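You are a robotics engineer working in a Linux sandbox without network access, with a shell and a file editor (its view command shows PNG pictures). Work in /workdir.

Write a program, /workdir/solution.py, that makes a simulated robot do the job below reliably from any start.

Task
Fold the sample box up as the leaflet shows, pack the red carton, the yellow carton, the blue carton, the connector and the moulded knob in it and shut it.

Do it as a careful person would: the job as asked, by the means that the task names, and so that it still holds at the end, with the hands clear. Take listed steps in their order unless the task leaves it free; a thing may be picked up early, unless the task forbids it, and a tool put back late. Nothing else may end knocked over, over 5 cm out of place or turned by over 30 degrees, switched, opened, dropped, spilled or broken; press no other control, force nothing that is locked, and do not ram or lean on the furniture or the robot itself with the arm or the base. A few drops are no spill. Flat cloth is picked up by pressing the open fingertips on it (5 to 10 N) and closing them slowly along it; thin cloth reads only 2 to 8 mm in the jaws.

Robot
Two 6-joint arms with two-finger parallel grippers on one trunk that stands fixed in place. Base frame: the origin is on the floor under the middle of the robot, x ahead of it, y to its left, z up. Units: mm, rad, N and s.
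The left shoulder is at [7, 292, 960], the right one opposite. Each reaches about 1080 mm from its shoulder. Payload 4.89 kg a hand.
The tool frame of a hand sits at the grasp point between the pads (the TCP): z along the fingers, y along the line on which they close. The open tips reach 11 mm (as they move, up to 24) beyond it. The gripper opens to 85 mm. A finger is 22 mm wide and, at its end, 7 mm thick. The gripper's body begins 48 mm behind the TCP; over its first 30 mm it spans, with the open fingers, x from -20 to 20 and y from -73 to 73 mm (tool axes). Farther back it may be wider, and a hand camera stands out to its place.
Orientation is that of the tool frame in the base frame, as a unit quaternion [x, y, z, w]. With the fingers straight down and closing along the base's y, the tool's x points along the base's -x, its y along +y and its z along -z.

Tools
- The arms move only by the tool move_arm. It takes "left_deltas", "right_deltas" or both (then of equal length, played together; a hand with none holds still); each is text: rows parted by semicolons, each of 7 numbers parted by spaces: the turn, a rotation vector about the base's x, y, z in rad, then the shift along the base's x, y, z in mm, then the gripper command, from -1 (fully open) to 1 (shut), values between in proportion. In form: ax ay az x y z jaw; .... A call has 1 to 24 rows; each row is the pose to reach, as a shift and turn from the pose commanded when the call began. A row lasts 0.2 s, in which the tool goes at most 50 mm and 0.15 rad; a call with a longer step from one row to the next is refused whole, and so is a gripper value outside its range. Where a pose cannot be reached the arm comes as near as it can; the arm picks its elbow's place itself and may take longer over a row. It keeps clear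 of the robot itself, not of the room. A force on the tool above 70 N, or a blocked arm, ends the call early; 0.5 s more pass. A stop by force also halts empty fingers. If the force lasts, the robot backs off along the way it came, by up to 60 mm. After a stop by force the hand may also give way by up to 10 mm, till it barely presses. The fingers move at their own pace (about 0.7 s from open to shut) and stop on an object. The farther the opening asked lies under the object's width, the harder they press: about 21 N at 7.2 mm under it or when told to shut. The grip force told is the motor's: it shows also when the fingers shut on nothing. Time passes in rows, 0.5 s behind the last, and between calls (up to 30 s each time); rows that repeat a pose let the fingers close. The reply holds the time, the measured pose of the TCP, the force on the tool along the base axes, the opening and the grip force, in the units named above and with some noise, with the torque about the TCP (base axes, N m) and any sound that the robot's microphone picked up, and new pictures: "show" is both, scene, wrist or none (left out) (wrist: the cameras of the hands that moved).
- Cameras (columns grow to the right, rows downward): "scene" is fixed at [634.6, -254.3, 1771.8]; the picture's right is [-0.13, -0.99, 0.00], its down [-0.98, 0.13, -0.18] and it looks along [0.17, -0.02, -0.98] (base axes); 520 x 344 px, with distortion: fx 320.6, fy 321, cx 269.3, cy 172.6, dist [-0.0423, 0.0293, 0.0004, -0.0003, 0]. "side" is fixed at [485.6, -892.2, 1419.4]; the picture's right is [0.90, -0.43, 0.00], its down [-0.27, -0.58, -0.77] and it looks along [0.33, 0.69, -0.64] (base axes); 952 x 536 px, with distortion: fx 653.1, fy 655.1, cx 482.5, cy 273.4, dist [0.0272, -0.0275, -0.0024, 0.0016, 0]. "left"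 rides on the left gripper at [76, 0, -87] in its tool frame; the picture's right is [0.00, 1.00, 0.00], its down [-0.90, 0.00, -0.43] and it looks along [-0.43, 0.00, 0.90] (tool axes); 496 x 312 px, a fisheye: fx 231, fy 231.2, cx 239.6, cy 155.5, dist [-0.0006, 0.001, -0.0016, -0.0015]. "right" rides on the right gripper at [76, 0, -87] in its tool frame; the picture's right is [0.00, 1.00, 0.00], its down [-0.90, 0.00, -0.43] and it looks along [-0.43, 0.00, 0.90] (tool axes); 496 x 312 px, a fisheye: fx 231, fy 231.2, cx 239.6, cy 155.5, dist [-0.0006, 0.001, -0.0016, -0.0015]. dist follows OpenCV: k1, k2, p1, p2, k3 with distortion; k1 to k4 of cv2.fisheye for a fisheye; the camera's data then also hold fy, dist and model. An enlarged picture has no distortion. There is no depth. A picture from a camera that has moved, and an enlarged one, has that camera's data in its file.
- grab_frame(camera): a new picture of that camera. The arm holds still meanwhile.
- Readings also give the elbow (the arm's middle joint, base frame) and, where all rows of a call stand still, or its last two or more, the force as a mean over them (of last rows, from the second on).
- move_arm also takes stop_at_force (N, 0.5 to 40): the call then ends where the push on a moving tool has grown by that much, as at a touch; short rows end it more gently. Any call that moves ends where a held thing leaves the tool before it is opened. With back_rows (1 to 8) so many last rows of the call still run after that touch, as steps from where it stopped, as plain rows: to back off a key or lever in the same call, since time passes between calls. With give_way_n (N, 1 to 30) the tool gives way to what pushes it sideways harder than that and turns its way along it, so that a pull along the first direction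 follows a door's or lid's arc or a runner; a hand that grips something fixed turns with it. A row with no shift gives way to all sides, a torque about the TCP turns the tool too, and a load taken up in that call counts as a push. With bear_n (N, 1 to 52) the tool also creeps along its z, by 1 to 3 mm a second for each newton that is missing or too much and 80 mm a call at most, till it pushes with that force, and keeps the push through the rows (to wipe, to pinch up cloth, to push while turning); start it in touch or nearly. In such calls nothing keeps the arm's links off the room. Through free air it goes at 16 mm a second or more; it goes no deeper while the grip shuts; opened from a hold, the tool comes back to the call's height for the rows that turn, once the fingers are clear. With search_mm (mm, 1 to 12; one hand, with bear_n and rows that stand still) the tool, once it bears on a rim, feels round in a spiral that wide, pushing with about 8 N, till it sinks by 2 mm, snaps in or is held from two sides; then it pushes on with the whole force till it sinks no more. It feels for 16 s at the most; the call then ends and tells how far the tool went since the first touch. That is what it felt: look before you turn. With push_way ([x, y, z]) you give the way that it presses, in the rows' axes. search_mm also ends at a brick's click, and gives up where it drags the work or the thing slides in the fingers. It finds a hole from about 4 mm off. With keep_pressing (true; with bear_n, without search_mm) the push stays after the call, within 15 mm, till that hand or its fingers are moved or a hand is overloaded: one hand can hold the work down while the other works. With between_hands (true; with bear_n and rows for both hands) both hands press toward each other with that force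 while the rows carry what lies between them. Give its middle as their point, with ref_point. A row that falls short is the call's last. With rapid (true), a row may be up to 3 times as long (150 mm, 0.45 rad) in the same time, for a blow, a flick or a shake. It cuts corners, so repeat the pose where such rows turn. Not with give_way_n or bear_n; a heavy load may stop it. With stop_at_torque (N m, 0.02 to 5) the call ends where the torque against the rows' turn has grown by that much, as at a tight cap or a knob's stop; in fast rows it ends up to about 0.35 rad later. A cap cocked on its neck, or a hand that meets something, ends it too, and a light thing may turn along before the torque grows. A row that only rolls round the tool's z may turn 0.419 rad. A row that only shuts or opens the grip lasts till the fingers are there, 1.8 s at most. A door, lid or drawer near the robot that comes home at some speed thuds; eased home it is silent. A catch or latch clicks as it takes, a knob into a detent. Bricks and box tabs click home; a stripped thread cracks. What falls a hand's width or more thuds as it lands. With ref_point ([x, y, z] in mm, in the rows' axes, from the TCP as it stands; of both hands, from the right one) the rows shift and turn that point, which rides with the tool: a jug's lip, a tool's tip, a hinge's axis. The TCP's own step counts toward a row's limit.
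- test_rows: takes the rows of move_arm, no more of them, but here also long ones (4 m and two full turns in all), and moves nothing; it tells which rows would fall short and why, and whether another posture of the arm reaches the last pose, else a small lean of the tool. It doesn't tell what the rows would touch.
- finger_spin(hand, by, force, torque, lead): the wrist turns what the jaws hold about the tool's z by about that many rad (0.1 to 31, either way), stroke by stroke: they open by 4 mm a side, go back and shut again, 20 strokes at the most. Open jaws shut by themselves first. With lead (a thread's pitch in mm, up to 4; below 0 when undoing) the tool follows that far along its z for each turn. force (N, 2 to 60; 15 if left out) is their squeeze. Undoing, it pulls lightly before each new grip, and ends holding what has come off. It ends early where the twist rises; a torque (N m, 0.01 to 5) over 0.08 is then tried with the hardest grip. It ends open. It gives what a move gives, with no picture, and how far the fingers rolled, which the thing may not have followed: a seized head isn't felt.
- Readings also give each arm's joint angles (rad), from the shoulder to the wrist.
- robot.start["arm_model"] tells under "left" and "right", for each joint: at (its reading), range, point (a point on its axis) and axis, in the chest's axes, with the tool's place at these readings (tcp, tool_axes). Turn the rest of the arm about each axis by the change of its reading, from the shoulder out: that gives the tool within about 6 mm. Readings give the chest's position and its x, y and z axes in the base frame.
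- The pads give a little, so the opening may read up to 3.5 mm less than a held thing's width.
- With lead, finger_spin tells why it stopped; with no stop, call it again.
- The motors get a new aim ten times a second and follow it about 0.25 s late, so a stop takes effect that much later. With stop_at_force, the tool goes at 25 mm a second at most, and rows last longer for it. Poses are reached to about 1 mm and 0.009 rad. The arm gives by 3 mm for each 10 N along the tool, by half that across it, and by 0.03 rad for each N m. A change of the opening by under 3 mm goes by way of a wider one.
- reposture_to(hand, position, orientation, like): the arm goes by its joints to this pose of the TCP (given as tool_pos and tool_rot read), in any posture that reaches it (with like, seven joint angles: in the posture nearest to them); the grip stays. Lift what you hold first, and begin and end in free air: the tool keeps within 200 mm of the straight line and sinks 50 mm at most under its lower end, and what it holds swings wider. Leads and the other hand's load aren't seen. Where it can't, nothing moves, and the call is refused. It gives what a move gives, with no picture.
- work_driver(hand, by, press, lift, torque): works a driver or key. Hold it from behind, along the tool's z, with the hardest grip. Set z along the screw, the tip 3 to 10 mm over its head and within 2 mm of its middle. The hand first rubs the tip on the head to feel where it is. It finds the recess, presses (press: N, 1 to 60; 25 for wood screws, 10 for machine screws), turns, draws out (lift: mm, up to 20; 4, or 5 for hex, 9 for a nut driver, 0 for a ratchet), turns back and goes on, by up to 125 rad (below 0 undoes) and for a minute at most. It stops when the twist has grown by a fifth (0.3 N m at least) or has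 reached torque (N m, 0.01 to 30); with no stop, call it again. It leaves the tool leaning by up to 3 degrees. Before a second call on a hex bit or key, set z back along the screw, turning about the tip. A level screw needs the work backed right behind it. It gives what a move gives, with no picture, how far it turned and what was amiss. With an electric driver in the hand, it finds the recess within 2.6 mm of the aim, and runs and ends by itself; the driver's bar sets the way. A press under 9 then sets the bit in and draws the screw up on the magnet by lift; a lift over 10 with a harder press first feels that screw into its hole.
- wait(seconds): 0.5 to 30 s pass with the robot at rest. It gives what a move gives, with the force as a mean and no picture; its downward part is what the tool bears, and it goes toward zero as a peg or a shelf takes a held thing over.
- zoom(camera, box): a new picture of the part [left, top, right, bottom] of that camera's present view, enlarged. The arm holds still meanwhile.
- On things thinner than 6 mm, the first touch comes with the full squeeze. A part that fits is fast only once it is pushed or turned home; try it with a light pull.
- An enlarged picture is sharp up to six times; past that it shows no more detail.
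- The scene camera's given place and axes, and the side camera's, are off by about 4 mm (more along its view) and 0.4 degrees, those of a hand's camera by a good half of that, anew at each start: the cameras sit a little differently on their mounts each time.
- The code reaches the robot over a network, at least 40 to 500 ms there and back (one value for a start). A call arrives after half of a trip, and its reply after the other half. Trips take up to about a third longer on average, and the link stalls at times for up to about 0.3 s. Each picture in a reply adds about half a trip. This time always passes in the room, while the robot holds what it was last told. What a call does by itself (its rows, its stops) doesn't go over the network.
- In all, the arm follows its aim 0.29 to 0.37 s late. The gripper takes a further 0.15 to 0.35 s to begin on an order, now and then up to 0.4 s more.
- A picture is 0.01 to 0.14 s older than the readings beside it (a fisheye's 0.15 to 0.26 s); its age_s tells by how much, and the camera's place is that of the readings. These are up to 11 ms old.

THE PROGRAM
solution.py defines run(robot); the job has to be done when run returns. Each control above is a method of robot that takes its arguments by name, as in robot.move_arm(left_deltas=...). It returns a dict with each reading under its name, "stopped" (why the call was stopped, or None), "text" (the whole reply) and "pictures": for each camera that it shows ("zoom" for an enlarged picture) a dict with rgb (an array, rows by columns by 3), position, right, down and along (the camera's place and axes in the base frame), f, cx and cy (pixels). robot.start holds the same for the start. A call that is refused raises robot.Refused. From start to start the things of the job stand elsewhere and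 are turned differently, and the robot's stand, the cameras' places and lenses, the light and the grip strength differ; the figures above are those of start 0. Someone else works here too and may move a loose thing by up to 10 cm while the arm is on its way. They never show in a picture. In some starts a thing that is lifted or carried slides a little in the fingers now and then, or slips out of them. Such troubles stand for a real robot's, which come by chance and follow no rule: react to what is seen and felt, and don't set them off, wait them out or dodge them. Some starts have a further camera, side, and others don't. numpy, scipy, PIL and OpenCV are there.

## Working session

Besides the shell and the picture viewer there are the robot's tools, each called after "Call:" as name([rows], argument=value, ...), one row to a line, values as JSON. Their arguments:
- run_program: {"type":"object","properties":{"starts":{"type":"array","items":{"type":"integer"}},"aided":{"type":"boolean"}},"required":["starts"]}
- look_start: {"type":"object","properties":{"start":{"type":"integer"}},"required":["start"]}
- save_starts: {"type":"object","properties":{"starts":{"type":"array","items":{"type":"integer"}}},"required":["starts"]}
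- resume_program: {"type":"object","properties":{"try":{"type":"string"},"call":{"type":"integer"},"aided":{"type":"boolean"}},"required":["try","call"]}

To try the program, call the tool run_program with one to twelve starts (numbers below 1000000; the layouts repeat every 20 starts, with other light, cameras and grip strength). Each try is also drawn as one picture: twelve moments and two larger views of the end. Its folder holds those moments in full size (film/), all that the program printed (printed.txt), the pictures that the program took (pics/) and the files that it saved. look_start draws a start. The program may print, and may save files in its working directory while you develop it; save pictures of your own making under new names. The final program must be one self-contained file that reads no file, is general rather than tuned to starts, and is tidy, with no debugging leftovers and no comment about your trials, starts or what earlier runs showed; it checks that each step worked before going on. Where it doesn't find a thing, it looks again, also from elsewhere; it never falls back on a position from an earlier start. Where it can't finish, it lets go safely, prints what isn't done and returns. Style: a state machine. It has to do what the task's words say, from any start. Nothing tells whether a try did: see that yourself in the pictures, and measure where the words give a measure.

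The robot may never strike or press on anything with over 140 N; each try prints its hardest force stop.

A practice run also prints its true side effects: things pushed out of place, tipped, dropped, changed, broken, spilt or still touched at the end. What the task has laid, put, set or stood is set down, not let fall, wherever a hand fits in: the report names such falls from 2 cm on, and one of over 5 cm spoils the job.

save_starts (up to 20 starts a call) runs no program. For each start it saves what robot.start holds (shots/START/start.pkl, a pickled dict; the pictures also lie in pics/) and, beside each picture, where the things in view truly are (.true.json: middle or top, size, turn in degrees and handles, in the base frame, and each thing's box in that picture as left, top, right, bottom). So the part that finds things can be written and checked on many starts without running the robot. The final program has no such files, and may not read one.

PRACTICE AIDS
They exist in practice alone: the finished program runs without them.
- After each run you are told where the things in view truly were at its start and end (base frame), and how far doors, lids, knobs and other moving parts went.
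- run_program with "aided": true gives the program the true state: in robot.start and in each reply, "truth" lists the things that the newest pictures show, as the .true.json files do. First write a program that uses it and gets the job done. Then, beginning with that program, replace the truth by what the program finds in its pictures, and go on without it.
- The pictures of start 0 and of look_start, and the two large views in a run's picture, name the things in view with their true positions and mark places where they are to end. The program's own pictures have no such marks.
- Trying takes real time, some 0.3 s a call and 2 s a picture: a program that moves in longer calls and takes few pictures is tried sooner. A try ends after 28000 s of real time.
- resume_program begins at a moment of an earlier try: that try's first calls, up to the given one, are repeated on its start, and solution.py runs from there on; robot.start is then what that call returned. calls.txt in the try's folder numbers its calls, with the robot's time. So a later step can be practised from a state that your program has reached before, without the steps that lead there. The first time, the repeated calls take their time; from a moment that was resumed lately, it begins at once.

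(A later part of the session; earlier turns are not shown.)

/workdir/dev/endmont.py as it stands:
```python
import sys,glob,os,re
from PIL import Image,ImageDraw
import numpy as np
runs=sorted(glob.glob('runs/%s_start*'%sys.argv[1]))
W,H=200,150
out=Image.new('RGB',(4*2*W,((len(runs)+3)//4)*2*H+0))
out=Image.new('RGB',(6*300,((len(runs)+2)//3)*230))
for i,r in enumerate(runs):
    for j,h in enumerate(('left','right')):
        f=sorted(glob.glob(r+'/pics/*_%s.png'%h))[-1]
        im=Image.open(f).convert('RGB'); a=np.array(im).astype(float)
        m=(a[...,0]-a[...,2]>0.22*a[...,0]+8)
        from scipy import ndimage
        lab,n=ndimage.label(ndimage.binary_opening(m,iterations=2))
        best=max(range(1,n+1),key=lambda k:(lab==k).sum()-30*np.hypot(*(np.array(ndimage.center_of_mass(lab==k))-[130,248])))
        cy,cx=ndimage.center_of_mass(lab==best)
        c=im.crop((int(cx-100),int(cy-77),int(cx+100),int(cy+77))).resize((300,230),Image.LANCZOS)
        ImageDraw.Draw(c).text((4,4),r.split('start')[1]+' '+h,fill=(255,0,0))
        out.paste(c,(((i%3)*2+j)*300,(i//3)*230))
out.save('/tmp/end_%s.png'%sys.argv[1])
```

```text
truly, at the end (base frame, mm): sample box middle [758.0, -171.0, 741.0], turned 90.0 degrees; red carton middle [738.0, -122.0, 751.0], turned 89.0 degrees; sample box inside top [756.0, -171.0, 743.0], turned 90.0 degrees; yellow carton middle [739.0, -172.0, 751.0], turned 91.0 degrees; blue carton middle [740.0, -221.0, 751.0], turned -90.0 degrees; connector middle [782.0, -143.0, 751.0], turned -89.0 degrees; moulded knob middle [783.0, -212.0, 751.0], turned -132.0 degrees; sample box left back ear middle [697.0, -235.0, 762.0], turned to 89.3 degrees (shut 90.0, open 0.0); sample box left lid wing middle [753.0, -253.0, 767.0], turned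 to 91.6 degrees (shut 90.0, open 0.0); sample box left side middle [758.0, -258.0, 762.0], turned to 89.4 degrees (shut 90.0, open 0.0); sample box back wall middle [692.0, -171.0, 762.0], turned to 86.9 degrees (shut 90.0, open 0.0)
truly, parts that move: sample box right side turns from 90 (shut) to 0 (open) degrees: 0 at the start, -0.1 to 138.3 on the way, 89.4 at the end; sample box right front ear turns from 90 (shut) to 0 (open) degrees: -0 at the start, -8.3 to 141.6 on the way, 89.5 at the end; sample box right back ear turns from 90 (shut) to 0 (open) degrees: 0 at the start, -8.3 to 158.7 on the way, 89.3 at the end; sample box right lid wing turns from 90 (shut) to 0 (open) degrees: 0 at the start, 0 to 148.2 on the way, 87.2 at the end; sample box front wall turns from 90 (shut) to 0 (open) degrees: -0 at the start, -0.1 to 91.5 on the way, 89.3 at the end; sample box wall top turns from 90 (shut) to 0 (open) degrees: -0 at the start, -0 to 91.1 on the way, 91.1 at the end; sample box inner wall turns from 90 (shut) to 0 (open) degrees: 0 at the start, 0 to 109.3 on the way, 89.5 at the end; sample box left front ear turns from 90 (shut) to 0 (open) degrees: -0 at the start, -7.6 to 141.4 on the way, 89.5 at the end
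The box is folded, packed and shut.

start 716: the program ran to its end; ended at 698 s after 241 calls; force stops 0; side effects: none; picture: runs/066_start716/film.png
truly, at the start (base frame, mm): sample box middle [775.0, -209.0, 741.0], turned -97.0 degrees; red carton middle [843.0, -492.0, 748.0], turned 126.0 degrees; sample box inside top [777.0, -209.0, 743.0], turned -97.0 degrees; yellow carton middle [684.0, -392.0, 748.0], turned -104.0 degrees; blue carton middle [861.0, -414.0, 748.0], turned 7.0 degrees; connector middle [717.0, 12.0, 748.0], turned -41.0 degrees; moulded knob middle [923.0, -58.0, 748.0], turned 165.0 degrees; sample box right front ear middle [677.0, -305.0, 741.0], turned to -0.0 degrees (shut 90.0, open 0.0); sample box left front ear middle [703.0, -92.0, 741.0], turned to -0.0 degrees (shut 90.0, open 0.0); sample box inner wall middle [644.0, -193.0, 741.0], turned to 0.0 degrees (shut 90.0, open 0.0); sample box right side middle [762.0, -315.0, 741.0], turned to 0.0 degrees (shut 90.0, open 0.0); sample box wall top middle [668.0, -196.0, 741.0], turned to -0.0 degrees (shut 90.0, open 0.0); sample box front wall middle [691.0, -199.0, 741.0], turned to -0.0 degrees (shut 90.0, open 0.0); sample box left side middle [788.0, -102.0, 741.0], turned to 0.0 degrees (shut 90.0, open 0.0)
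truly, at the end (base frame, mm): sample box middle [757.0, -173.0, 741.0], turned 90.0 degrees; red carton middle [736.0, -125.0, 751.0], turned -90.0 degrees; sample box inside top [755.0, -173.0, 743.0], turned 90.0 degrees; yellow carton middle [738.0, -175.0, 751.0], turned -90.0 degrees; blue carton middle [737.0, -225.0, 751.0], turned 90.0 degrees; connector middle [780.0, -144.0, 751.0], turned 90.0 degrees; moulded knob middle [783.0, -212.0, 751.0], turned 135.0 degrees; sample box left back ear middle [696.0, -237.0, 762.0], turned to 89.3 degrees (shut 90.0, open 0.0); sample box left lid wing middle [752.0, -255.0, 766.0], turned to 91.3 degrees (shut 90.0, open 0.0); sample box left side middle [757.0, -260.0, 762.0], turned to 89.4 degrees (shut 90.0, open 0.0); sample box back wall middle [692.0, -173.0, 762.0], turned to 87.0 degrees (shut 90.0, open 0.0)
truly, parts that move: sample box right front ear turns from 90 (shut) to 0 (open) degrees: -0 at the start, -9.8 to 136.8 on the way, 89.5 at the end; sample box left front ear turns from 90 (shut) to 0 (open) degrees: -0 at the start, -6.3 to 141.4 on the way, 89.5 at the end; sample box inner wall turns from 90 (shut) to 0 (open) degrees: 0 at the start, 0 to 121 on the way, 91.6 at the end; sample box right side turns from 90 (shut) to 0 (open) degrees: 0 at the start, 0 to 139 on the way, 89.4 at the end; sample box wall top turns from 90 (shut) to 0 (open) degrees: -0 at the start, -0 to 89.5 on the way, 89 at the end; sample box front wall turns from 90 (shut) to 0 (open) degrees: -0 at the start, -0.1 to 91.7 on the way, 89.3 at the end; sample box left side turns from 90 (shut) to 0 (open) degrees: 0 at the start, -0.2 to 137.3 on the way, 89.4 at the end; sample box back wall turns from 90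 (shut) to 0 (open) degrees: -0 at the start, -0.2 to 90.7 on the way, 87 at the end
Trouble in packing the things: the blue carton is not in the jaws
The box is folded, packed and shut.

start 717: the program ran to its end; ended at 671 s after 247 calls; force stops 0; side effects: none; picture: runs/066_start717/film.png
truly, at the start (base frame, mm): sample box middle [779.0, -194.0, 741.0], turned -98.0 degrees; red carton middle [966.0, -482.0, 748.0], turned 134.0 degrees; sample box inside top [781.0, -195.0, 743.0], turned -98.0 degrees; yellow carton middle [852.0, -368.0, 748.0], turned 16.0 degrees; blue carton middle [634.0, -397.0, 748.0], turned -112.0 degrees; connector middle [927.0, -49.0, 748.0], turned 100.0 degrees; moulded knob middle [857.0, -13.0, 748.0], turned -24.0 degrees; sample box left front ear middle [708.0, -76.0, 741.0], turned to -0.0 degrees (shut 90.0, open 0.0); sample box left side middle [794.0, -88.0, 741.0], turned to 0.0 degrees (shut 90.0, open 0.0); sample box inner wall middle [648.0, -176.0, 741.0], turned to 0.0 degrees (shut 90.0, open 0.0); sample box wall top middle [672.0, -179.0, 741.0], turned to -0.0 degrees (shut 90.0, open 0.0); sample box front wall middle [695.0, -183.0, 741.0], turned to -0.0 degrees (shut 90.0, open 0.0); sample box right front ear middle [679.0, -288.0, 741.0], turned to -0.0 degrees (shut 90.0, open 0.0); sample box left back ear middle [877.0, -100.0, 741.0], turned to 0.0 degrees (shut 90.0, open 0.0); sample box right side middle [764.0, -300.0, 741.0], turned to 0.0 degrees (shut 90.0, open 0.0); sample box back wall middle [863.0, -206.0, 741.0], turned to -0.0 degrees (shut 90.0, open 0.0)
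truly, at the end (base frame, mm): sample box middle [757.0, -170.0, 741.0], turned 90.0 degrees; red carton middle [736.0, -121.0, 751.0], turned -93.0 degrees; sample box inside top [755.0, -170.0, 743.0], turned 90.0 degrees; yellow carton middle [735.0, -170.0, 751.0], turned 92.0 degrees; blue carton middle [737.0, -219.0, 751.0], turned -90.0 degrees; connector middle [780.0, -143.0, 751.0], turned 90.0 degrees; moulded knob middle [780.0, -209.0, 751.0], turned -53.0 degrees; sample box left back ear middle [696.0, -233.0, 762.0], turned to 89.3 degrees (shut 90.0, open 0.0); sample box left lid wing middle [752.0, -252.0, 767.0], turned to 90.4 degrees (shut 90.0, open 0.0); sample box left side middle [756.0, -257.0, 762.0], turned to 89.4 degrees (shut 90.0, open 0.0); sample box back wall middle [692.0, -170.0, 762.0], turned to 86.9 degrees (shut 90.0, open 0.0); sample box lid middle [750.0, -170.0, 782.0], turned to 93.8 degrees (shut 90.0, open 0.0)
truly, parts that move: sample box left front ear turns from 90 (shut) to 0 (open) degrees: -0 at the start, -7.4 to 139.6 on the way, 89.5 at the end; sample box left side turns from 90 (shut) to 0 (open) degrees: 0 at the start, -0.2 to 137.9 on the way, 89.4 at the end; sample box inner wall turns from 90 (shut) to 0 (open) degrees: 0 at the start, 0 to 123.3 on the way, 90.5 at the end; sample box wall top turns from 90 (shut) to 0 (open) degrees: -0 at the start, -0 to 90.1 on the way, 90.1 at the end; sample box front wall turns from 90 (shut) to 0 (open) degrees: -0 at the start, -0.1 to 91.8 on the way, 89.3 at the end; sample box right front ear turns from 90 (shut) to 0 (open) degrees: -0 at the start, -11.1 to 138 on the way, 89.5 at the end; sample box left back ear turns from 90 (shut) to 0 (open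) degrees: 0 at the start, -7.4 to 161.2 on the way, 89.3 at the end; sample box right side turns from 90 (shut) to 0 (open) degrees: 0 at the start, -0.1 to 139.6 on the way, 89.4 at the end
Trouble in packing the things: stopped in row 1 (right hand): the held thing left the tool; the commanded pose is now the measured one
The box is folded, packed and shut.

start 718: the program ran to its end; ended at 717 s after 230 calls; force stops 0; side effects: none; picture: runs/066_start718/film.png
truly, at the start (base frame, mm): sample box middle [761.0, -170.0, 741.0], turned -80.0 degrees; red carton middle [827.0, -418.0, 748.0], turned 134.0 degrees; sample box inside top [763.0, -170.0, 743.0], turned -80.0 degrees; yellow carton middle [730.0, -435.0, 748.0], turned -158.0 degrees; blue carton middle [920.0, -506.0, 748.0], turned -55.0 degrees; connector middle [756.0, 82.0, 748.0], turned 128.0 degrees; moulded knob middle [640.0, 8.0, 748.0], turned -28.0 degrees; sample box left front ear middle [657.0, -81.0, 741.0], turned to -0.0 degrees (shut 90.0, open 0.0); sample box right front ear middle [696.0, -291.0, 741.0], turned to -0.0 degrees (shut 90.0, open 0.0); sample box left side middle [741.0, -65.0, 741.0], turned to 0.0 degrees (shut 90.0, open 0.0); sample box right side middle [780.0, -276.0, 741.0], turned to 0.0 degrees (shut 90.0, open 0.0); sample box inner wall middle [631.0, -194.0, 741.0], turned to 0.0 degrees (shut 90.0, open 0.0); sample box wall top middle [654.0, -190.0, 741.0], turned to -0.0 degrees (shut 90.0, open 0.0); sample box front wall middle [678.0, -186.0, 741.0], turned to -0.0 degrees (shut 90.0, open 0.0); sample box left back ear middle [824.0, -50.0, 741.0], turned to 0.0 degrees (shut 90.0, open 0.0); sample box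 right back ear middle [863.0, -260.0, 741.0], turned to 0.0 degrees (shut 90.0, open 0.0)
truly, at the end (base frame, mm): sample box middle [759.0, -170.0, 741.0], turned 90.0 degrees; red carton middle [740.0, -121.0, 751.0], turned -90.0 degrees; sample box inside top [757.0, -170.0, 743.0], turned 90.0 degrees; blue carton middle [739.0, -220.0, 751.0], turned 90.0 degrees; connector middle [783.0, -143.0, 751.0], turned -90.0 degrees; moulded knob middle [783.0, -211.0, 751.0], turned -58.0 degrees; sample box left back ear middle [697.0, -233.0, 762.0], turned to 89.3 degrees (shut 90.0, open 0.0); sample box left lid wing middle [753.0, -252.0, 765.0], turned to 91.7 degrees (shut 90.0, open 0.0); sample box left side middle [758.0, -257.0, 762.0], turned to 89.6 degrees (shut 90.0, open 0.0); sample box back wall middle [694.0, -170.0, 762.0], turned to 87.1 degrees (shut 90.0, open 0.0)
truly, parts that move: sample box left front ear turns from 90 (shut) to 0 (open) degrees: -0 at the start, -5.5 to 139.5 on the way, 89.5 at the end; sample box right front ear turns from 90 (shut) to 0 (open) degrees: -0 at the start, -8.6 to 140.3 on the way, 89.5 at the end; sample box left side turns from 90 (shut) to 0 (open) degrees: 0 at the start, -0.1 to 136.9 on the way, 89.6 at the end; sample box right side turns from 90 (shut) to 0 (open) degrees: 0 at the start, -0.1 to 138.4 on the way, 89.6 at the end; sample box inner wall turns from 90 (shut) to 0 (open) degrees: 0 at the start, 0 to 109.8 on the way, 89.9 at the end; sample box wall top turns from 90 (shut) to 0 (open) degrees: -0 at the start, -0 to 90.7 on the way, 90.7 at the end; sample box front wall turns from 90 (shut) to 0 (open) degrees: -0 at the start, -1 to 91.2 on the way, 89.4 at the end; sample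 box left back ear turns from 90 (shut) to 0 (open) degrees: 0 at the start, -5.4 to 159.2 on the way, 89.3 at the end
The box is folded, packed and shut.

start 719: the program ran to its end; ended at 658 s after 235 calls; force stops 0; side effects: none; picture: runs/066_start719/film.png
truly, at the start (base frame, mm): sample box middle [759.0, -222.0, 741.0], turned -117.0 degrees; red carton middle [872.0, -517.0, 748.0], turned 37.0 degrees; sample box inside top [761.0, -223.0, 743.0], turned -117.0 degrees; yellow carton middle [784.0, -484.0, 748.0], turned -94.0 degrees; blue carton middle [972.0, -501.0, 748.0], turned -1.0 degrees; connector middle [912.0, -39.0, 748.0], turned -151.0 degrees; moulded knob middle [832.0, -60.0, 748.0], turned -173.0 degrees; sample box right front ear middle [634.0, -278.0, 741.0], turned to -0.0 degrees (shut 90.0, open 0.0); sample box left front ear middle [731.0, -87.0, 741.0], turned to -0.0 degrees (shut 90.0, open 0.0); sample box right side middle [711.0, -317.0, 741.0], turned to 0.0 degrees (shut 90.0, open 0.0); black thumb nut middle [812.0, 264.0, 754.0], turned -180.0 degrees; spacer sleeve middle [863.0, 214.0, 756.0], turned -90.0 degrees; sample box inner wall middle [642.0, -162.0, 741.0], turned to 0.0 degrees (shut 90.0, open 0.0); sample box wall top middle [663.0, -173.0, 741.0], turned to -0.0 degrees (shut 90.0, open 0.0); sample box front wall middle [684.0, -184.0, 741.0], turned to -0.0 degrees (shut 90.0, open 0.0); spacer sleeve middle [863.0, 268.0, 756.0], turned -90.0 degrees
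truly, at the end (base frame, mm): sample box middle [757.0, -172.0, 741.0], turned 90.0 degrees; red carton middle [737.0, -122.0, 751.0], turned 89.0 degrees; sample box inside top [755.0, -172.0, 743.0], turned 90.0 degrees; yellow carton middle [738.0, -173.0, 751.0], turned 90.0 degrees; blue carton middle [737.0, -224.0, 751.0], turned 90.0 degrees; connector middle [781.0, -144.0, 751.0], turned -90.0 degrees; moulded knob middle [779.0, -211.0, 751.0], turned 157.0 degrees; sample box left back ear middle [695.0, -235.0, 762.0], turned to 89.3 degrees (shut 90.0, open 0.0); sample box back wall middle [691.0, -172.0, 762.0], turned to 87.0 degrees (shut 90.0, open 0.0); sample box left lid wing middle [751.0, -254.0, 766.0], turned to 89.7 degrees (shut 90.0, open 0.0); sample box left side middle [756.0, -259.0, 762.0], turned to 89.6 degrees (shut 90.0, open 0.0); sample box lid middle [749.0, -172.0, 781.0], turned to 94.6 degrees (shut 90.0, open 0.0); sample box right back ear middle [696.0, -109.0, 762.0], turned to 89.3 degrees (shut 90.0, open 0.0); sample box left front ear middle [817.0, -233.0, 762.0], turned to 89.5 degrees (shut 90.0, open 0.0)
truly, parts that move: sample box right front ear turns from 90 (shut) to 0 (open) degrees: -0 at the start, -8.8 to 138.9 on the way, 89.5 at the end; sample box left front ear turns from 90 (shut) to 0 (open) degrees: -0 at the start, -6.2 to 141.4 on the way, 89.5 at the end; sample box right side turns from 90 (shut) to 0 (open) degrees: 0 at the start, -0.1 to 138.5 on the way, 89.6 at the end; sample box inner wall turns from 90 (shut) to 0 (open) degrees: 0 at the start, 0 to 114.3 on the way, 90.2 at the end; sample box wall top turns from 90 (shut) to 0 (open) degrees: -0 at the start, -0 to 90.4 on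 the way, 90.4 at the end; sample box front wall turns from 90 (shut) to 0 (open) degrees: -0 at the start, -0.1 to 91.6 on the way, 89.3 at the end; sample box right back ear turns from 90 (shut) to 0 (open) degrees: 0 at the start, -8.7 to 157.7 on the way, 89.3 at the end; sample box back wall turns from 90 (shut) to 0 (open) degrees: -0 at the start, -0.2 to 90.7 on the way, 87 at the end
The box is folded, packed and shut.

start 722: the program ran to its end; ended at 678 s after 239 calls; force stops 0; side effects: none; picture: runs/066_start722/film.png
truly, at the start (base frame, mm): sample box middle [653.0, 363.0, 741.0], turned -25.0 degrees; red carton middle [876.0, 150.0, 748.0], turned -112.0 degrees; sample box inside top [654.0, 365.0, 743.0], turned -25.0 degrees; yellow carton middle [916.0, 305.0, 748.0], turned -161.0 degrees; blue carton middle [835.0, 339.0, 748.0], turned 31.0 degrees; connector middle [505.0, 520.0, 748.0], turned -82.0 degrees; moulded knob middle [565.0, 613.0, 748.0], turned 91.0 degrees; spacer sleeve middle [424.0, 797.0, 756.0], turned -45.0 degrees; black thumb nut middle [352.0, 796.0, 754.0], turned -135.0 degrees; short brush strip middle [445.0, 856.0, 779.0], turned -45.0 degrees; spacer sleeve middle [385.0, 835.0, 756.0], turned -45.0 degrees; black thumb nut middle [309.0, 840.0, 754.0], turned -135.0 degrees; sample box left back ear middle [592.0, 485.0, 741.0], turned to 0.0 degrees (shut 90.0, open 0.0); sample box left lid wing middle [636.0, 556.0, 741.0], turned to 0.0 degrees (shut 90.0, open 0.0); spacer sleeve middle [347.0, 873.0, 756.0], turned -45.0 degrees; brush board middle [389.0, 877.0, 746.0], turned -45.0 degrees
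truly, at the end (base frame, mm): sample box middle [653.0, 321.0, 741.0], turned 100.0 degrees; red carton middle [642.0, 269.0, 751.0], turned 99.0 degrees; sample box inside top [651.0, 321.0, 743.0], turned 100.0 degrees; yellow carton middle [636.0, 318.0, 751.0], turned 100.0 degrees; blue carton middle [628.0, 367.0, 751.0], turned -80.0 degrees; connector middle [684.0, 297.0, 751.0], turned 99.0 degrees; moulded knob middle [672.0, 365.0, 751.0], turned 71.0 degrees; spacer sleeve middle [424.0, 797.0, 756.0], turned -45.0 degrees; black thumb nut middle [352.0, 796.0, 754.0], turned -135.0 degrees; short brush strip middle [445.0, 856.0, 779.0], turned -45.0 degrees; spacer sleeve middle [385.0, 835.0, 756.0], turned -45.0 degrees; black thumb nut middle [309.0, 840.0, 754.0], turned -135.0 degrees; spacer sleeve middle [347.0, 873.0, 756.0], turned -45.0 degrees; brush board middle [389.0, 877.0, 746.0], turned -45.0 degrees; short brush strip middle [368.0, 933.0, 779.0], turned -45.0 degrees; sample box right back ear middle [582.0, 373.0, 762.0], turned to 89.3 degrees (shut 90.0, open 0.0)
truly, parts that move: sample box left back ear turns from 90 (shut) to 0 (open) degrees: 0 at the start, -7.5 to 156.8 on the way, 90.7 at the end; sample box left lid wing turns from 90 (shut) to 0 (open) degrees: 0 at the start, 0 to 147.4 on the way, 87.3 at the end; sample box front wall turns from 90 (shut) to 0 (open) degrees: -0 at the start, -0.1 to 90.8 on the way, 89.3 at the end; sample box back wall turns from 90 (shut) to 0 (open) degrees: -0 at the start, -0.2 to 90.6 on the way, 87.7 at the end; sample box right side turns from 90 (shut) to 0 (open) degrees: 0 at the start, -0.1 to 136.3 on the way, 89.5 at the end; sample box wall top turns from 90 (shut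) to 0 (open) degrees: -0 at the start, -0 to 91.7 on the way, 91.5 at the end; sample box left side turns from 90 (shut) to 0 (open) degrees: 0 at the start, -0.1 to 137.9 on the way, 89.5 at the end; sample box inner wall turns from 90 (shut) to 0 (open) degrees: -0 at the start, -0 to 107.4 on the way, 89.1 at the end
The box is folded, packed and shut.

start 731: the program ran to its end; ended at 682 s after 228 calls; force stops 0; side effects: none; picture: runs/066_start731/film.png
truly, at the start (base frame, mm): sample box middle [746.0, -198.0, 741.0], turned -105.0 degrees; red carton middle [849.0, -391.0, 748.0], turned -39.0 degrees; sample box inside top [748.0, -198.0, 743.0], turned -105.0 degrees; yellow carton middle [920.0, -407.0, 748.0], turned -94.0 degrees; blue carton middle [687.0, -492.0, 748.0], turned -179.0 degrees; connector middle [754.0, 22.0, 748.0], turned 46.0 degrees; moulded knob middle [666.0, 25.0, 748.0], turned 123.0 degrees; sample box left front ear middle [690.0, -73.0, 741.0], turned to -0.0 degrees (shut 90.0, open 0.0); sample box inner wall middle [619.0, -165.0, 741.0], turned to 0.0 degrees (shut 90.0, open 0.0); sample box wall top middle [641.0, -171.0, 741.0], turned to -0.0 degrees (shut 90.0, open 0.0); sample box right front ear middle [636.0, -280.0, 741.0], turned to -0.0 degrees (shut 90.0, open 0.0); sample box left side middle [774.0, -94.0, 741.0], turned to 0.0 degrees (shut 90.0, open 0.0); sample box front wall middle [664.0, -177.0, 741.0], turned to -0.0 degrees (shut 90.0, open 0.0); black thumb nut middle [812.0, 314.0, 754.0], turned -180.0 degrees; spacer sleeve middle [863.0, 264.0, 756.0], turned -90.0 degrees; sample box right side middle [719.0, -302.0, 741.0], turned to 0.0 degrees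 (shut 90.0, open 0.0)
truly, at the end (base frame, mm): sample box middle [754.0, -170.0, 741.0], turned 90.0 degrees; red carton middle [734.0, -122.0, 751.0], turned 91.0 degrees; sample box inside top [753.0, -170.0, 743.0], turned 90.0 degrees; yellow carton middle [736.0, -171.0, 751.0], turned -90.0 degrees; blue carton middle [734.0, -221.0, 751.0], turned -90.0 degrees; connector middle [778.0, -141.0, 751.0], turned 90.0 degrees; moulded knob middle [777.0, -210.0, 751.0], turned 93.0 degrees; sample box left back ear middle [693.0, -233.0, 762.0], turned to 89.3 degrees (shut 90.0, open 0.0)
truly, parts that move: sample box left front ear turns from 90 (shut) to 0 (open) degrees: -0 at the start, -4.7 to 142 on the way, 89.5 at the end; sample box inner wall turns from 90 (shut) to 0 (open) degrees: 0 at the start, 0 to 123.3 on the way, 91.4 at the end; sample box wall top turns from 90 (shut) to 0 (open) degrees: -0 at the start, -0 to 89.6 on the way, 89.2 at the end; sample box right front ear turns from 90 (shut) to 0 (open) degrees: -0 at the start, -4.7 to 137.6 on the way, 89.5 at the end; sample box left side turns from 90 (shut) to 0 (open) degrees: 0 at the start, -0.2 to 136.6 on the way, 89.5 at the end; sample box front wall turns from 90 (shut) to 0 (open) degrees: -0 at the start, -0.1 to 91.7 on the way, 89.3 at the end; sample box right side turns from 90 (shut) to 0 (open) degrees: 0 at the start, -0.1 to 136.6 on the way, 89.5 at the end; sample box back wall turns from 90 (shut) to 0 (open) degrees: -0 at the start, -0.2 to 90.6 on the way, 87 at the end
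The box is folded, packed and shut.

start 744: the program ran to its end; ended at 688 s after 235 calls; force stops 0; side effects: none; picture: runs/066_start744/film.png
truly, at the start (base frame, mm): sample box middle [773.0, -259.0, 741.0], turned -107.0 degrees; red carton middle [696.0, -574.0, 748.0], turned -166.0 degrees; sample box inside top [774.0, -260.0, 743.0], turned -107.0 degrees; yellow carton middle [949.0, -558.0, 748.0], turned 15.0 degrees; blue carton middle [838.0, -489.0, 748.0], turned 67.0 degrees; connector middle [886.0, -7.0, 748.0], turned -174.0 degrees; moulded knob middle [679.0, -46.0, 748.0], turned 88.0 degrees; sample box left front ear middle [722.0, -131.0, 741.0], turned to -0.0 degrees (shut 90.0, open 0.0); black thumb nut middle [812.0, 214.0, 754.0], turned -180.0 degrees; sample box right front ear middle [658.0, -335.0, 741.0], turned to -0.0 degrees (shut 90.0, open 0.0); spacer sleeve middle [863.0, 164.0, 756.0], turned -90.0 degrees; sample box inner wall middle [647.0, -219.0, 741.0], turned to 0.0 degrees (shut 90.0, open 0.0); sample box right side middle [741.0, -361.0, 741.0], turned to 0.0 degrees (shut 90.0, open 0.0); sample box wall top middle [669.0, -226.0, 741.0], turned to -0.0 degrees (shut 90.0, open 0.0); sample box left side middle [805.0, -157.0, 741.0], turned to 0.0 degrees (shut 90.0, open 0.0); black thumb nut middle [812.0, 276.0, 754.0], turned -180.0 degrees
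truly, at the end (base frame, mm): sample box middle [758.0, -171.0, 741.0], turned 90.0 degrees; red carton middle [738.0, -120.0, 751.0], turned -89.0 degrees; sample box inside top [757.0, -171.0, 743.0], turned 90.0 degrees; yellow carton middle [739.0, -170.0, 751.0], turned 90.0 degrees; blue carton middle [740.0, -218.0, 751.0], turned 91.0 degrees; connector middle [781.0, -143.0, 751.0], turned -89.0 degrees; moulded knob middle [784.0, -210.0, 751.0], turned 59.0 degrees; sample box left back ear middle [698.0, -235.0, 762.0], turned to 89.3 degrees (shut 90.0, open 0.0); sample box left lid wing middle [754.0, -254.0, 766.0], turned to 87.3 degrees (shut 90.0, open 0.0)
truly, parts that move: sample box left front ear turns from 90 (shut) to 0 (open) degrees: -0 at the start, -14.2 to 140.8 on the way, 89.5 at the end; sample box right front ear turns from 90 (shut) to 0 (open) degrees: -0 at the start, -11.3 to 141.9 on the way, 89.5 at the end; sample box inner wall turns from 90 (shut) to 0 (open) degrees: 0 at the start, 0 to 109 on the way, 89.6 at the end; sample box right side turns from 90 (shut) to 0 (open) degrees: 0 at the start, -0.1 to 139.7 on the way, 89.5 at the end; sample box wall top turns from 90 (shut) to 0 (open) degrees: -0 at the start, -0 to 91 on the way, 91 at the end; sample box left side turns from 90 (shut) to 0 (open) degrees: 0 at the start, -0.2 to 141.2 on the way, 89.5 at the end; sample box front wall turns from 90 (shut) to 0 (open) degrees: -0 at the start, -0.4 to 90.7 on the way, 89.3 at the end; sample box right back ear turns from 90 (shut) to 0 (open) degrees: 0 at the start, -11.3 to 159.3 on the way, 89.3 at the end
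The box is folded, packed and shut.

start 756: the program ran to its end; ended at 658 s after 240 calls; force stops 0; side effects: none; picture: runs/066_start756/film.png
truly, at the start (base frame, mm): sample box middle [775.0, -209.0, 741.0], turned -97.0 degrees; red carton middle [843.0, -492.0, 748.0], turned 126.0 degrees; sample box inside top [777.0, -209.0, 743.0], turned -97.0 degrees; yellow carton middle [684.0, -392.0, 748.0], turned -104.0 degrees; blue carton middle [861.0, -414.0, 748.0], turned 7.0 degrees; connector middle [717.0, 12.0, 748.0], turned -41.0 degrees; moulded knob middle [923.0, -58.0, 748.0], turned 165.0 degrees; sample box right front ear middle [677.0, -305.0, 741.0], turned to -0.0 degrees (shut 90.0, open 0.0); sample box left front ear middle [703.0, -92.0, 741.0], turned to -0.0 degrees (shut 90.0, open 0.0); sample box right side middle [762.0, -315.0, 741.0], turned to 0.0 degrees (shut 90.0, open 0.0); sample box inner wall middle [644.0, -193.0, 741.0], turned to 0.0 degrees (shut 90.0, open 0.0); sample box wall top middle [668.0, -196.0, 741.0], turned to -0.0 degrees (shut 90.0, open 0.0); sample box front wall middle [691.0, -199.0, 741.0], turned to -0.0 degrees (shut 90.0, open 0.0); sample box left side middle [788.0, -102.0, 741.0], turned to 0.0 degrees (shut 90.0, open 0.0); sample box right back ear middle [846.0, -325.0, 741.0], turned to 0.0 degrees (shut 90.0, open 0.0); sample box left back ear middle [872.0, -113.0, 741.0], turned to 0.0 degrees (shut 90.0, open 0.0)
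truly, at the end (base frame, mm): sample box middle [759.0, -171.0, 741.0], turned 89.0 degrees; red carton middle [739.0, -121.0, 751.0], turned -91.0 degrees; sample box inside top [757.0, -171.0, 743.0], turned 89.0 degrees; yellow carton middle [739.0, -171.0, 751.0], turned -91.0 degrees; blue carton middle [739.0, -220.0, 751.0], turned 90.0 degrees; connector middle [782.0, -143.0, 751.0], turned 90.0 degrees; moulded knob middle [781.0, -210.0, 751.0], turned 134.0 degrees; sample box left back ear middle [697.0, -233.0, 762.0], turned to 89.4 degrees (shut 90.0, open 0.0); sample box left lid wing middle [753.0, -253.0, 765.0], turned to 87.8 degrees (shut 90.0, open 0.0); sample box left side middle [758.0, -257.0, 762.0], turned to 89.5 degrees (shut 90.0, open 0.0); sample box back wall middle [694.0, -170.0, 762.0], turned to 87.0 degrees (shut 90.0, open 0.0); sample box lid middle [752.0, -170.0, 780.0], turned to 95.1 degrees (shut 90.0, open 0.0); sample box right back ear middle [698.0, -106.0, 762.0], turned to 89.4 degrees (shut 90.0, open 0.0); sample box left front ear middle [819.0, -232.0, 762.0], turned to 89.5 degrees (shut 90.0, open 0.0)
truly, parts that move: sample box right front ear turns from 90 (shut) to 0 (open) degrees: -0 at the start, -2.7 to 138 on the way, 89.5 at the end; sample box left front ear turns from 90 (shut) to 0 (open) degrees: -0 at the start, -8.3 to 140.7 on the way, 89.5 at the end; sample box right side turns from 90 (shut) to 0 (open) degrees: 0 at the start, 0 to 135.6 on the way, 89.5 at the end; sample box inner wall turns from 90 (shut) to 0 (open) degrees: 0 at the start, 0 to 123.4 on the way, 90.9 at the end; sample box wall top turns from 90 (shut) to 0 (open) degrees: -0 at the start, -0 to 89.7 on the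 way, 89.7 at the end; sample box front wall turns from 90 (shut) to 0 (open) degrees: -0 at the start, -0.1 to 91.6 on the way, 89.3 at the end; sample box left side turns from 90 (shut) to 0 (open) degrees: 0 at the start, -0.2 to 138.3 on the way, 89.5 at the end; sample box right back ear turns from 90 (shut) to 0 (open) degrees: 0 at the start, -2.6 to 156.8 on the way, 89.4 at the end
Trouble in packing the things: the blue carton is not in the jaws
The box is folded, packed and shut.
```

```bash
cd /workdir && cmp solution.py solution_065.py && echo "solution.py = solution_065.py"; python3 dev/endmont.py 066; for s in 718 716 756; do echo == $s; ls runs/066_start$s/pics | tail -32 | tr '\n' ' '; echo; done; head -3 runs/066_start716/calls.txt | cut -c1-200; wc -l runs/066_start716/calls.txt
```

```text
solution.py = solution_065.py
== 718
237_right.json 237_right.png 240_right.json 240_right.png 241_left.json 241_left.png 241_right.json 241_right.png 242_left.json 242_left.png 242_right.json 242_right.png 247_left.json 247_left.png 247_right.json 247_right.png 248_left.json 248_left.png 248_right.json 248_right.png 268_left.json 268_left.png 268_right.json 268_right.png 269_left.json 269_left.png 269_right.json 269_right.png 274_left.json 274_left.png 274_right.json 274_right.png 
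== 716
250_right.json 250_right.png 252_right.json 252_right.png 253_left.json 253_left.png 253_right.json 253_right.png 255_left.json 255_left.png 255_right.json 255_right.png 260_left.json 260_left.png 260_right.json 260_right.png 261_left.json 261_left.png 261_right.json 261_right.png 280_left.json 280_left.png 280_right.json 280_right.png 281_left.json 281_left.png 281_right.json 281_right.png 287_left.json 287_left.png 287_right.json 287_right.png 
== 756
247_right.json 247_right.png 250_right.json 250_right.png 251_left.json 251_left.png 251_right.json 251_right.png 252_left.json 252_left.png 252_right.json 252_right.png 257_left.json 257_left.png 257_right.json 257_right.png 258_left.json 258_left.png 258_right.json 258_right.png 278_left.json 278_left.png 278_right.json 278_right.png 279_left.json 279_left.png 279_right.json 279_right.png 284_left.json 284_left.png 284_right.json 284_right.png 
1 2.6 s move_arm
2 2.7 s grab_frame
3 7.0 s move_arm
241 runs/066_start716/calls.txt
```

View /tmp/end_066.png

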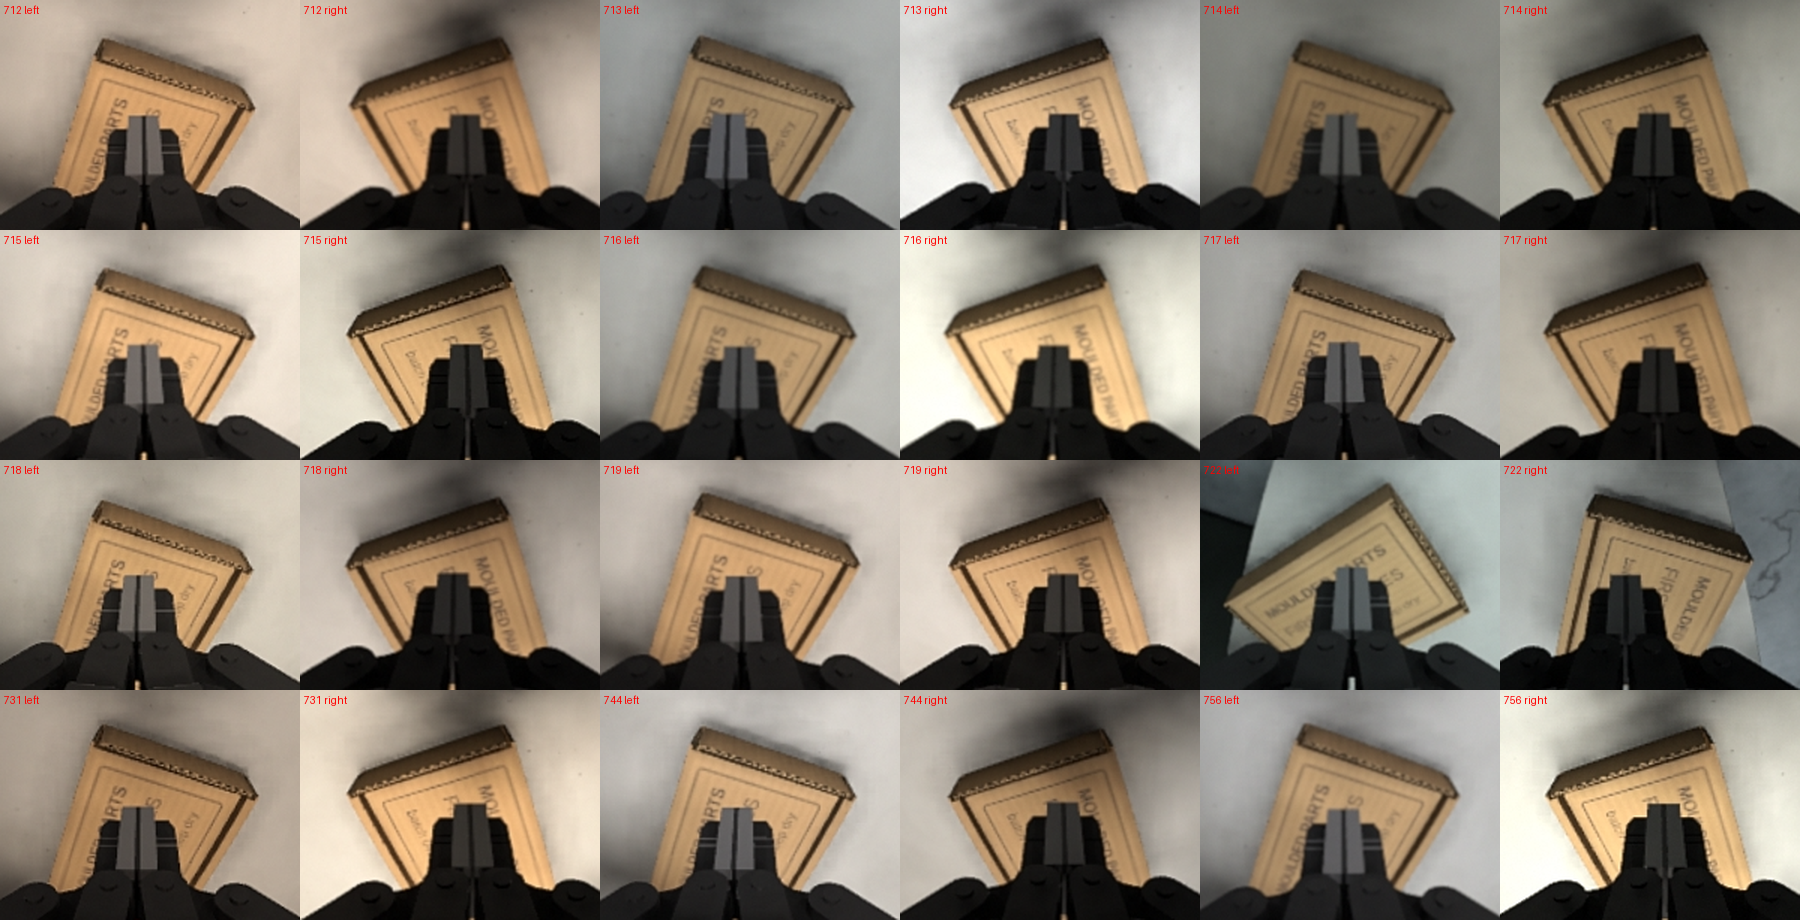

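```bash
cd /workdir && cmp solution.py solution_065.py && echo same && ls runs/066_start718/pics | tail -20 && echo ---- && cat runs/066_start716/printed.txt | head -60 && echo ---- && cat runs/066_start756/printed.txt | head -60
```

```text
same
247_left.json
247_left.png
247_right.json
247_right.png
248_left.json
248_left.png
248_right.json
248_right.png
268_left.json
268_left.png
268_right.json
268_right.png
269_left.json
269_left.png
269_right.json
269_right.png
274_left.json
274_left.png
274_right.json
274_right.png
----
Trouble in packing the things: the blue carton is not in the jaws
The box is folded, packed and shut.
----
Trouble in packing the things: the blue carton is not in the jaws
The box is folded, packed and shut.
```

View /workdir/runs/066_start718/pics/240_right.png

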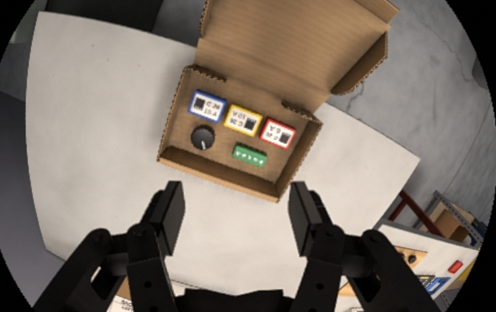

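```bash
cd /workdir && ls runs/066_start716 && ls runs/066_start716/pics | grep png | tr '\n' ' ' && echo && sed -n 150,260p runs/066_start716/calls.txt | cut -c1-220
```

```text
calls.txt
film
film.png
pics
printed.txt
solution.py
000_left.png 000_right.png 000_scene.png 000_side.png 002_scene.png 010_left.png 010_right.png 011_left.png 011_right.png 013_left.png 013_right.png 016_scene.png 017_left.png 017_right.png 025_left.png 025_right.png 027_left.png 027_right.png 038_left.png 038_right.png 039_left.png 039_right.png 049_left.png 049_right.png 051_left.png 051_right.png 065_left.png 065_right.png 066_left.png 066_right.png 080_left.png 080_right.png 081_left.png 081_right.png 087_left.png 087_right.png 088_left.png 088_right.png 112_left.png 112_right.png 113_left.png 113_right.png 122_left.png 122_right.png 123_left.png 123_right.png 132_left.png 132_right.png 133_left.png 133_right.png 141_left.png 141_right.png 142_left.png 142_right.png 150_left.png 150_right.png 152_left.png 152_right.png 157_left.png 157_right.png 158_left.png 158_right.png 166_left.png 166_right.png 169_right.png 170_right.png 181_left.png 181_right.png 183_right.png 184_right.png 186_right.png 195_left.png 195_right.png 198_right.png 199_right.png 200_right.png 207_left.png 207_right.png 210_right.png 211_right.png 212_right.png 222_left.png 222_right.png 224_right.png 225_right.png 226_right.png 236_left.png 236_right.png 238_right.png 239_right.png 240_right.png 250_left.png 250_right.png 252_right.png 253_left.png 253_right.png 255_left.png 255_right.png 260_left.png 260_right.png 261_left.png 261_right.png 280_left.png 280_right.png 281_left.png 281_right.png 287_left.png 287_right.png 
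150 449.1 s move_arm
151 451.7 s move_arm
152 453.1 s move_arm
153 455.6 s move_arm
154 457.6 s move_arm
155 459.2 s move_arm
156 462.9 s move_arm
157 466.9 s move_arm
158 469.9 s move_arm
159 473.3 s move_arm
160 475.8 s move_arm
161 477.6 s move_arm
162 479.4 s move_arm
163 481.9 s move_arm
164 483.5 s move_arm
165 484.9 s move_arm
166 486.4 s move_arm
167 490.0 s move_arm
168 494.1 s move_arm
169 497.2 s move_arm
170 500.7 s move_arm
171 503.5 s move_arm
172 505.2 s move_arm
173 507.1 s move_arm
174 508.9 s move_arm
175 513.8 s move_arm
176 515.2 s move_arm
177 517.7 s move_arm
178 519.7 s move_arm
179 521.3 s move_arm
180 525.0 s move_arm
181 529.1 s move_arm
182 532.2 s move_arm
183 535.4 s move_arm
184 539.5 s move_arm
185 541.3 s move_arm
186 543.1 s move_arm
187 545.0 s move_arm
188 550.4 s move_arm
189 551.8 s move_arm
190 554.2 s move_arm
191 556.2 s move_arm
192 557.8 s move_arm
193 561.5 s move_arm
194 565.5 s move_arm
195 568.5 s move_arm
196 572.1 s move_arm
197 574.8 s move_arm
198 576.6 s move_arm
199 578.4 s move_arm
200 580.3 s move_arm
201 583.5 s move_arm
202 585.0 s move_arm
203 587.3 s move_arm
204 589.7 s move_arm
205 591.3 s move_arm
206 594.9 s move_arm
207 598.9 s move_arm
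208 602.0 s move_arm
209 606.2 s move_arm
210 611.3 s move_arm
211 613.7 s move_arm
212 615.7 s move_arm
213 618.3 s move_arm
214 619.9 s move_arm
215 623.6 s move_arm
216 627.5 s move_arm
217 629.5 s move_arm
218 634.7 s move_arm
219 637.3 s move_arm
220 641.6 s move_arm
221 643.8 s move_arm
222 645.7 s move_arm
223 647.1 s move_arm
224 648.4 s move_arm
225 650.3 s move_arm
226 652.7 s move_arm
227 654.8 s move_arm
228 656.2 s move_arm
229 658.8 s move_arm
230 662.5 s wait
231 664.5 s move_arm
232 666.5 s move_arm
233 671.1 s wait
234 675.0 s move_arm
235 681.2 s move_arm
236 682.6 s move_arm
237 686.2 s move_arm
238 687.3 s move_arm
239 688.5 s move_arm
240 692.2 s move_arm
241 698.2 s move_arm
```

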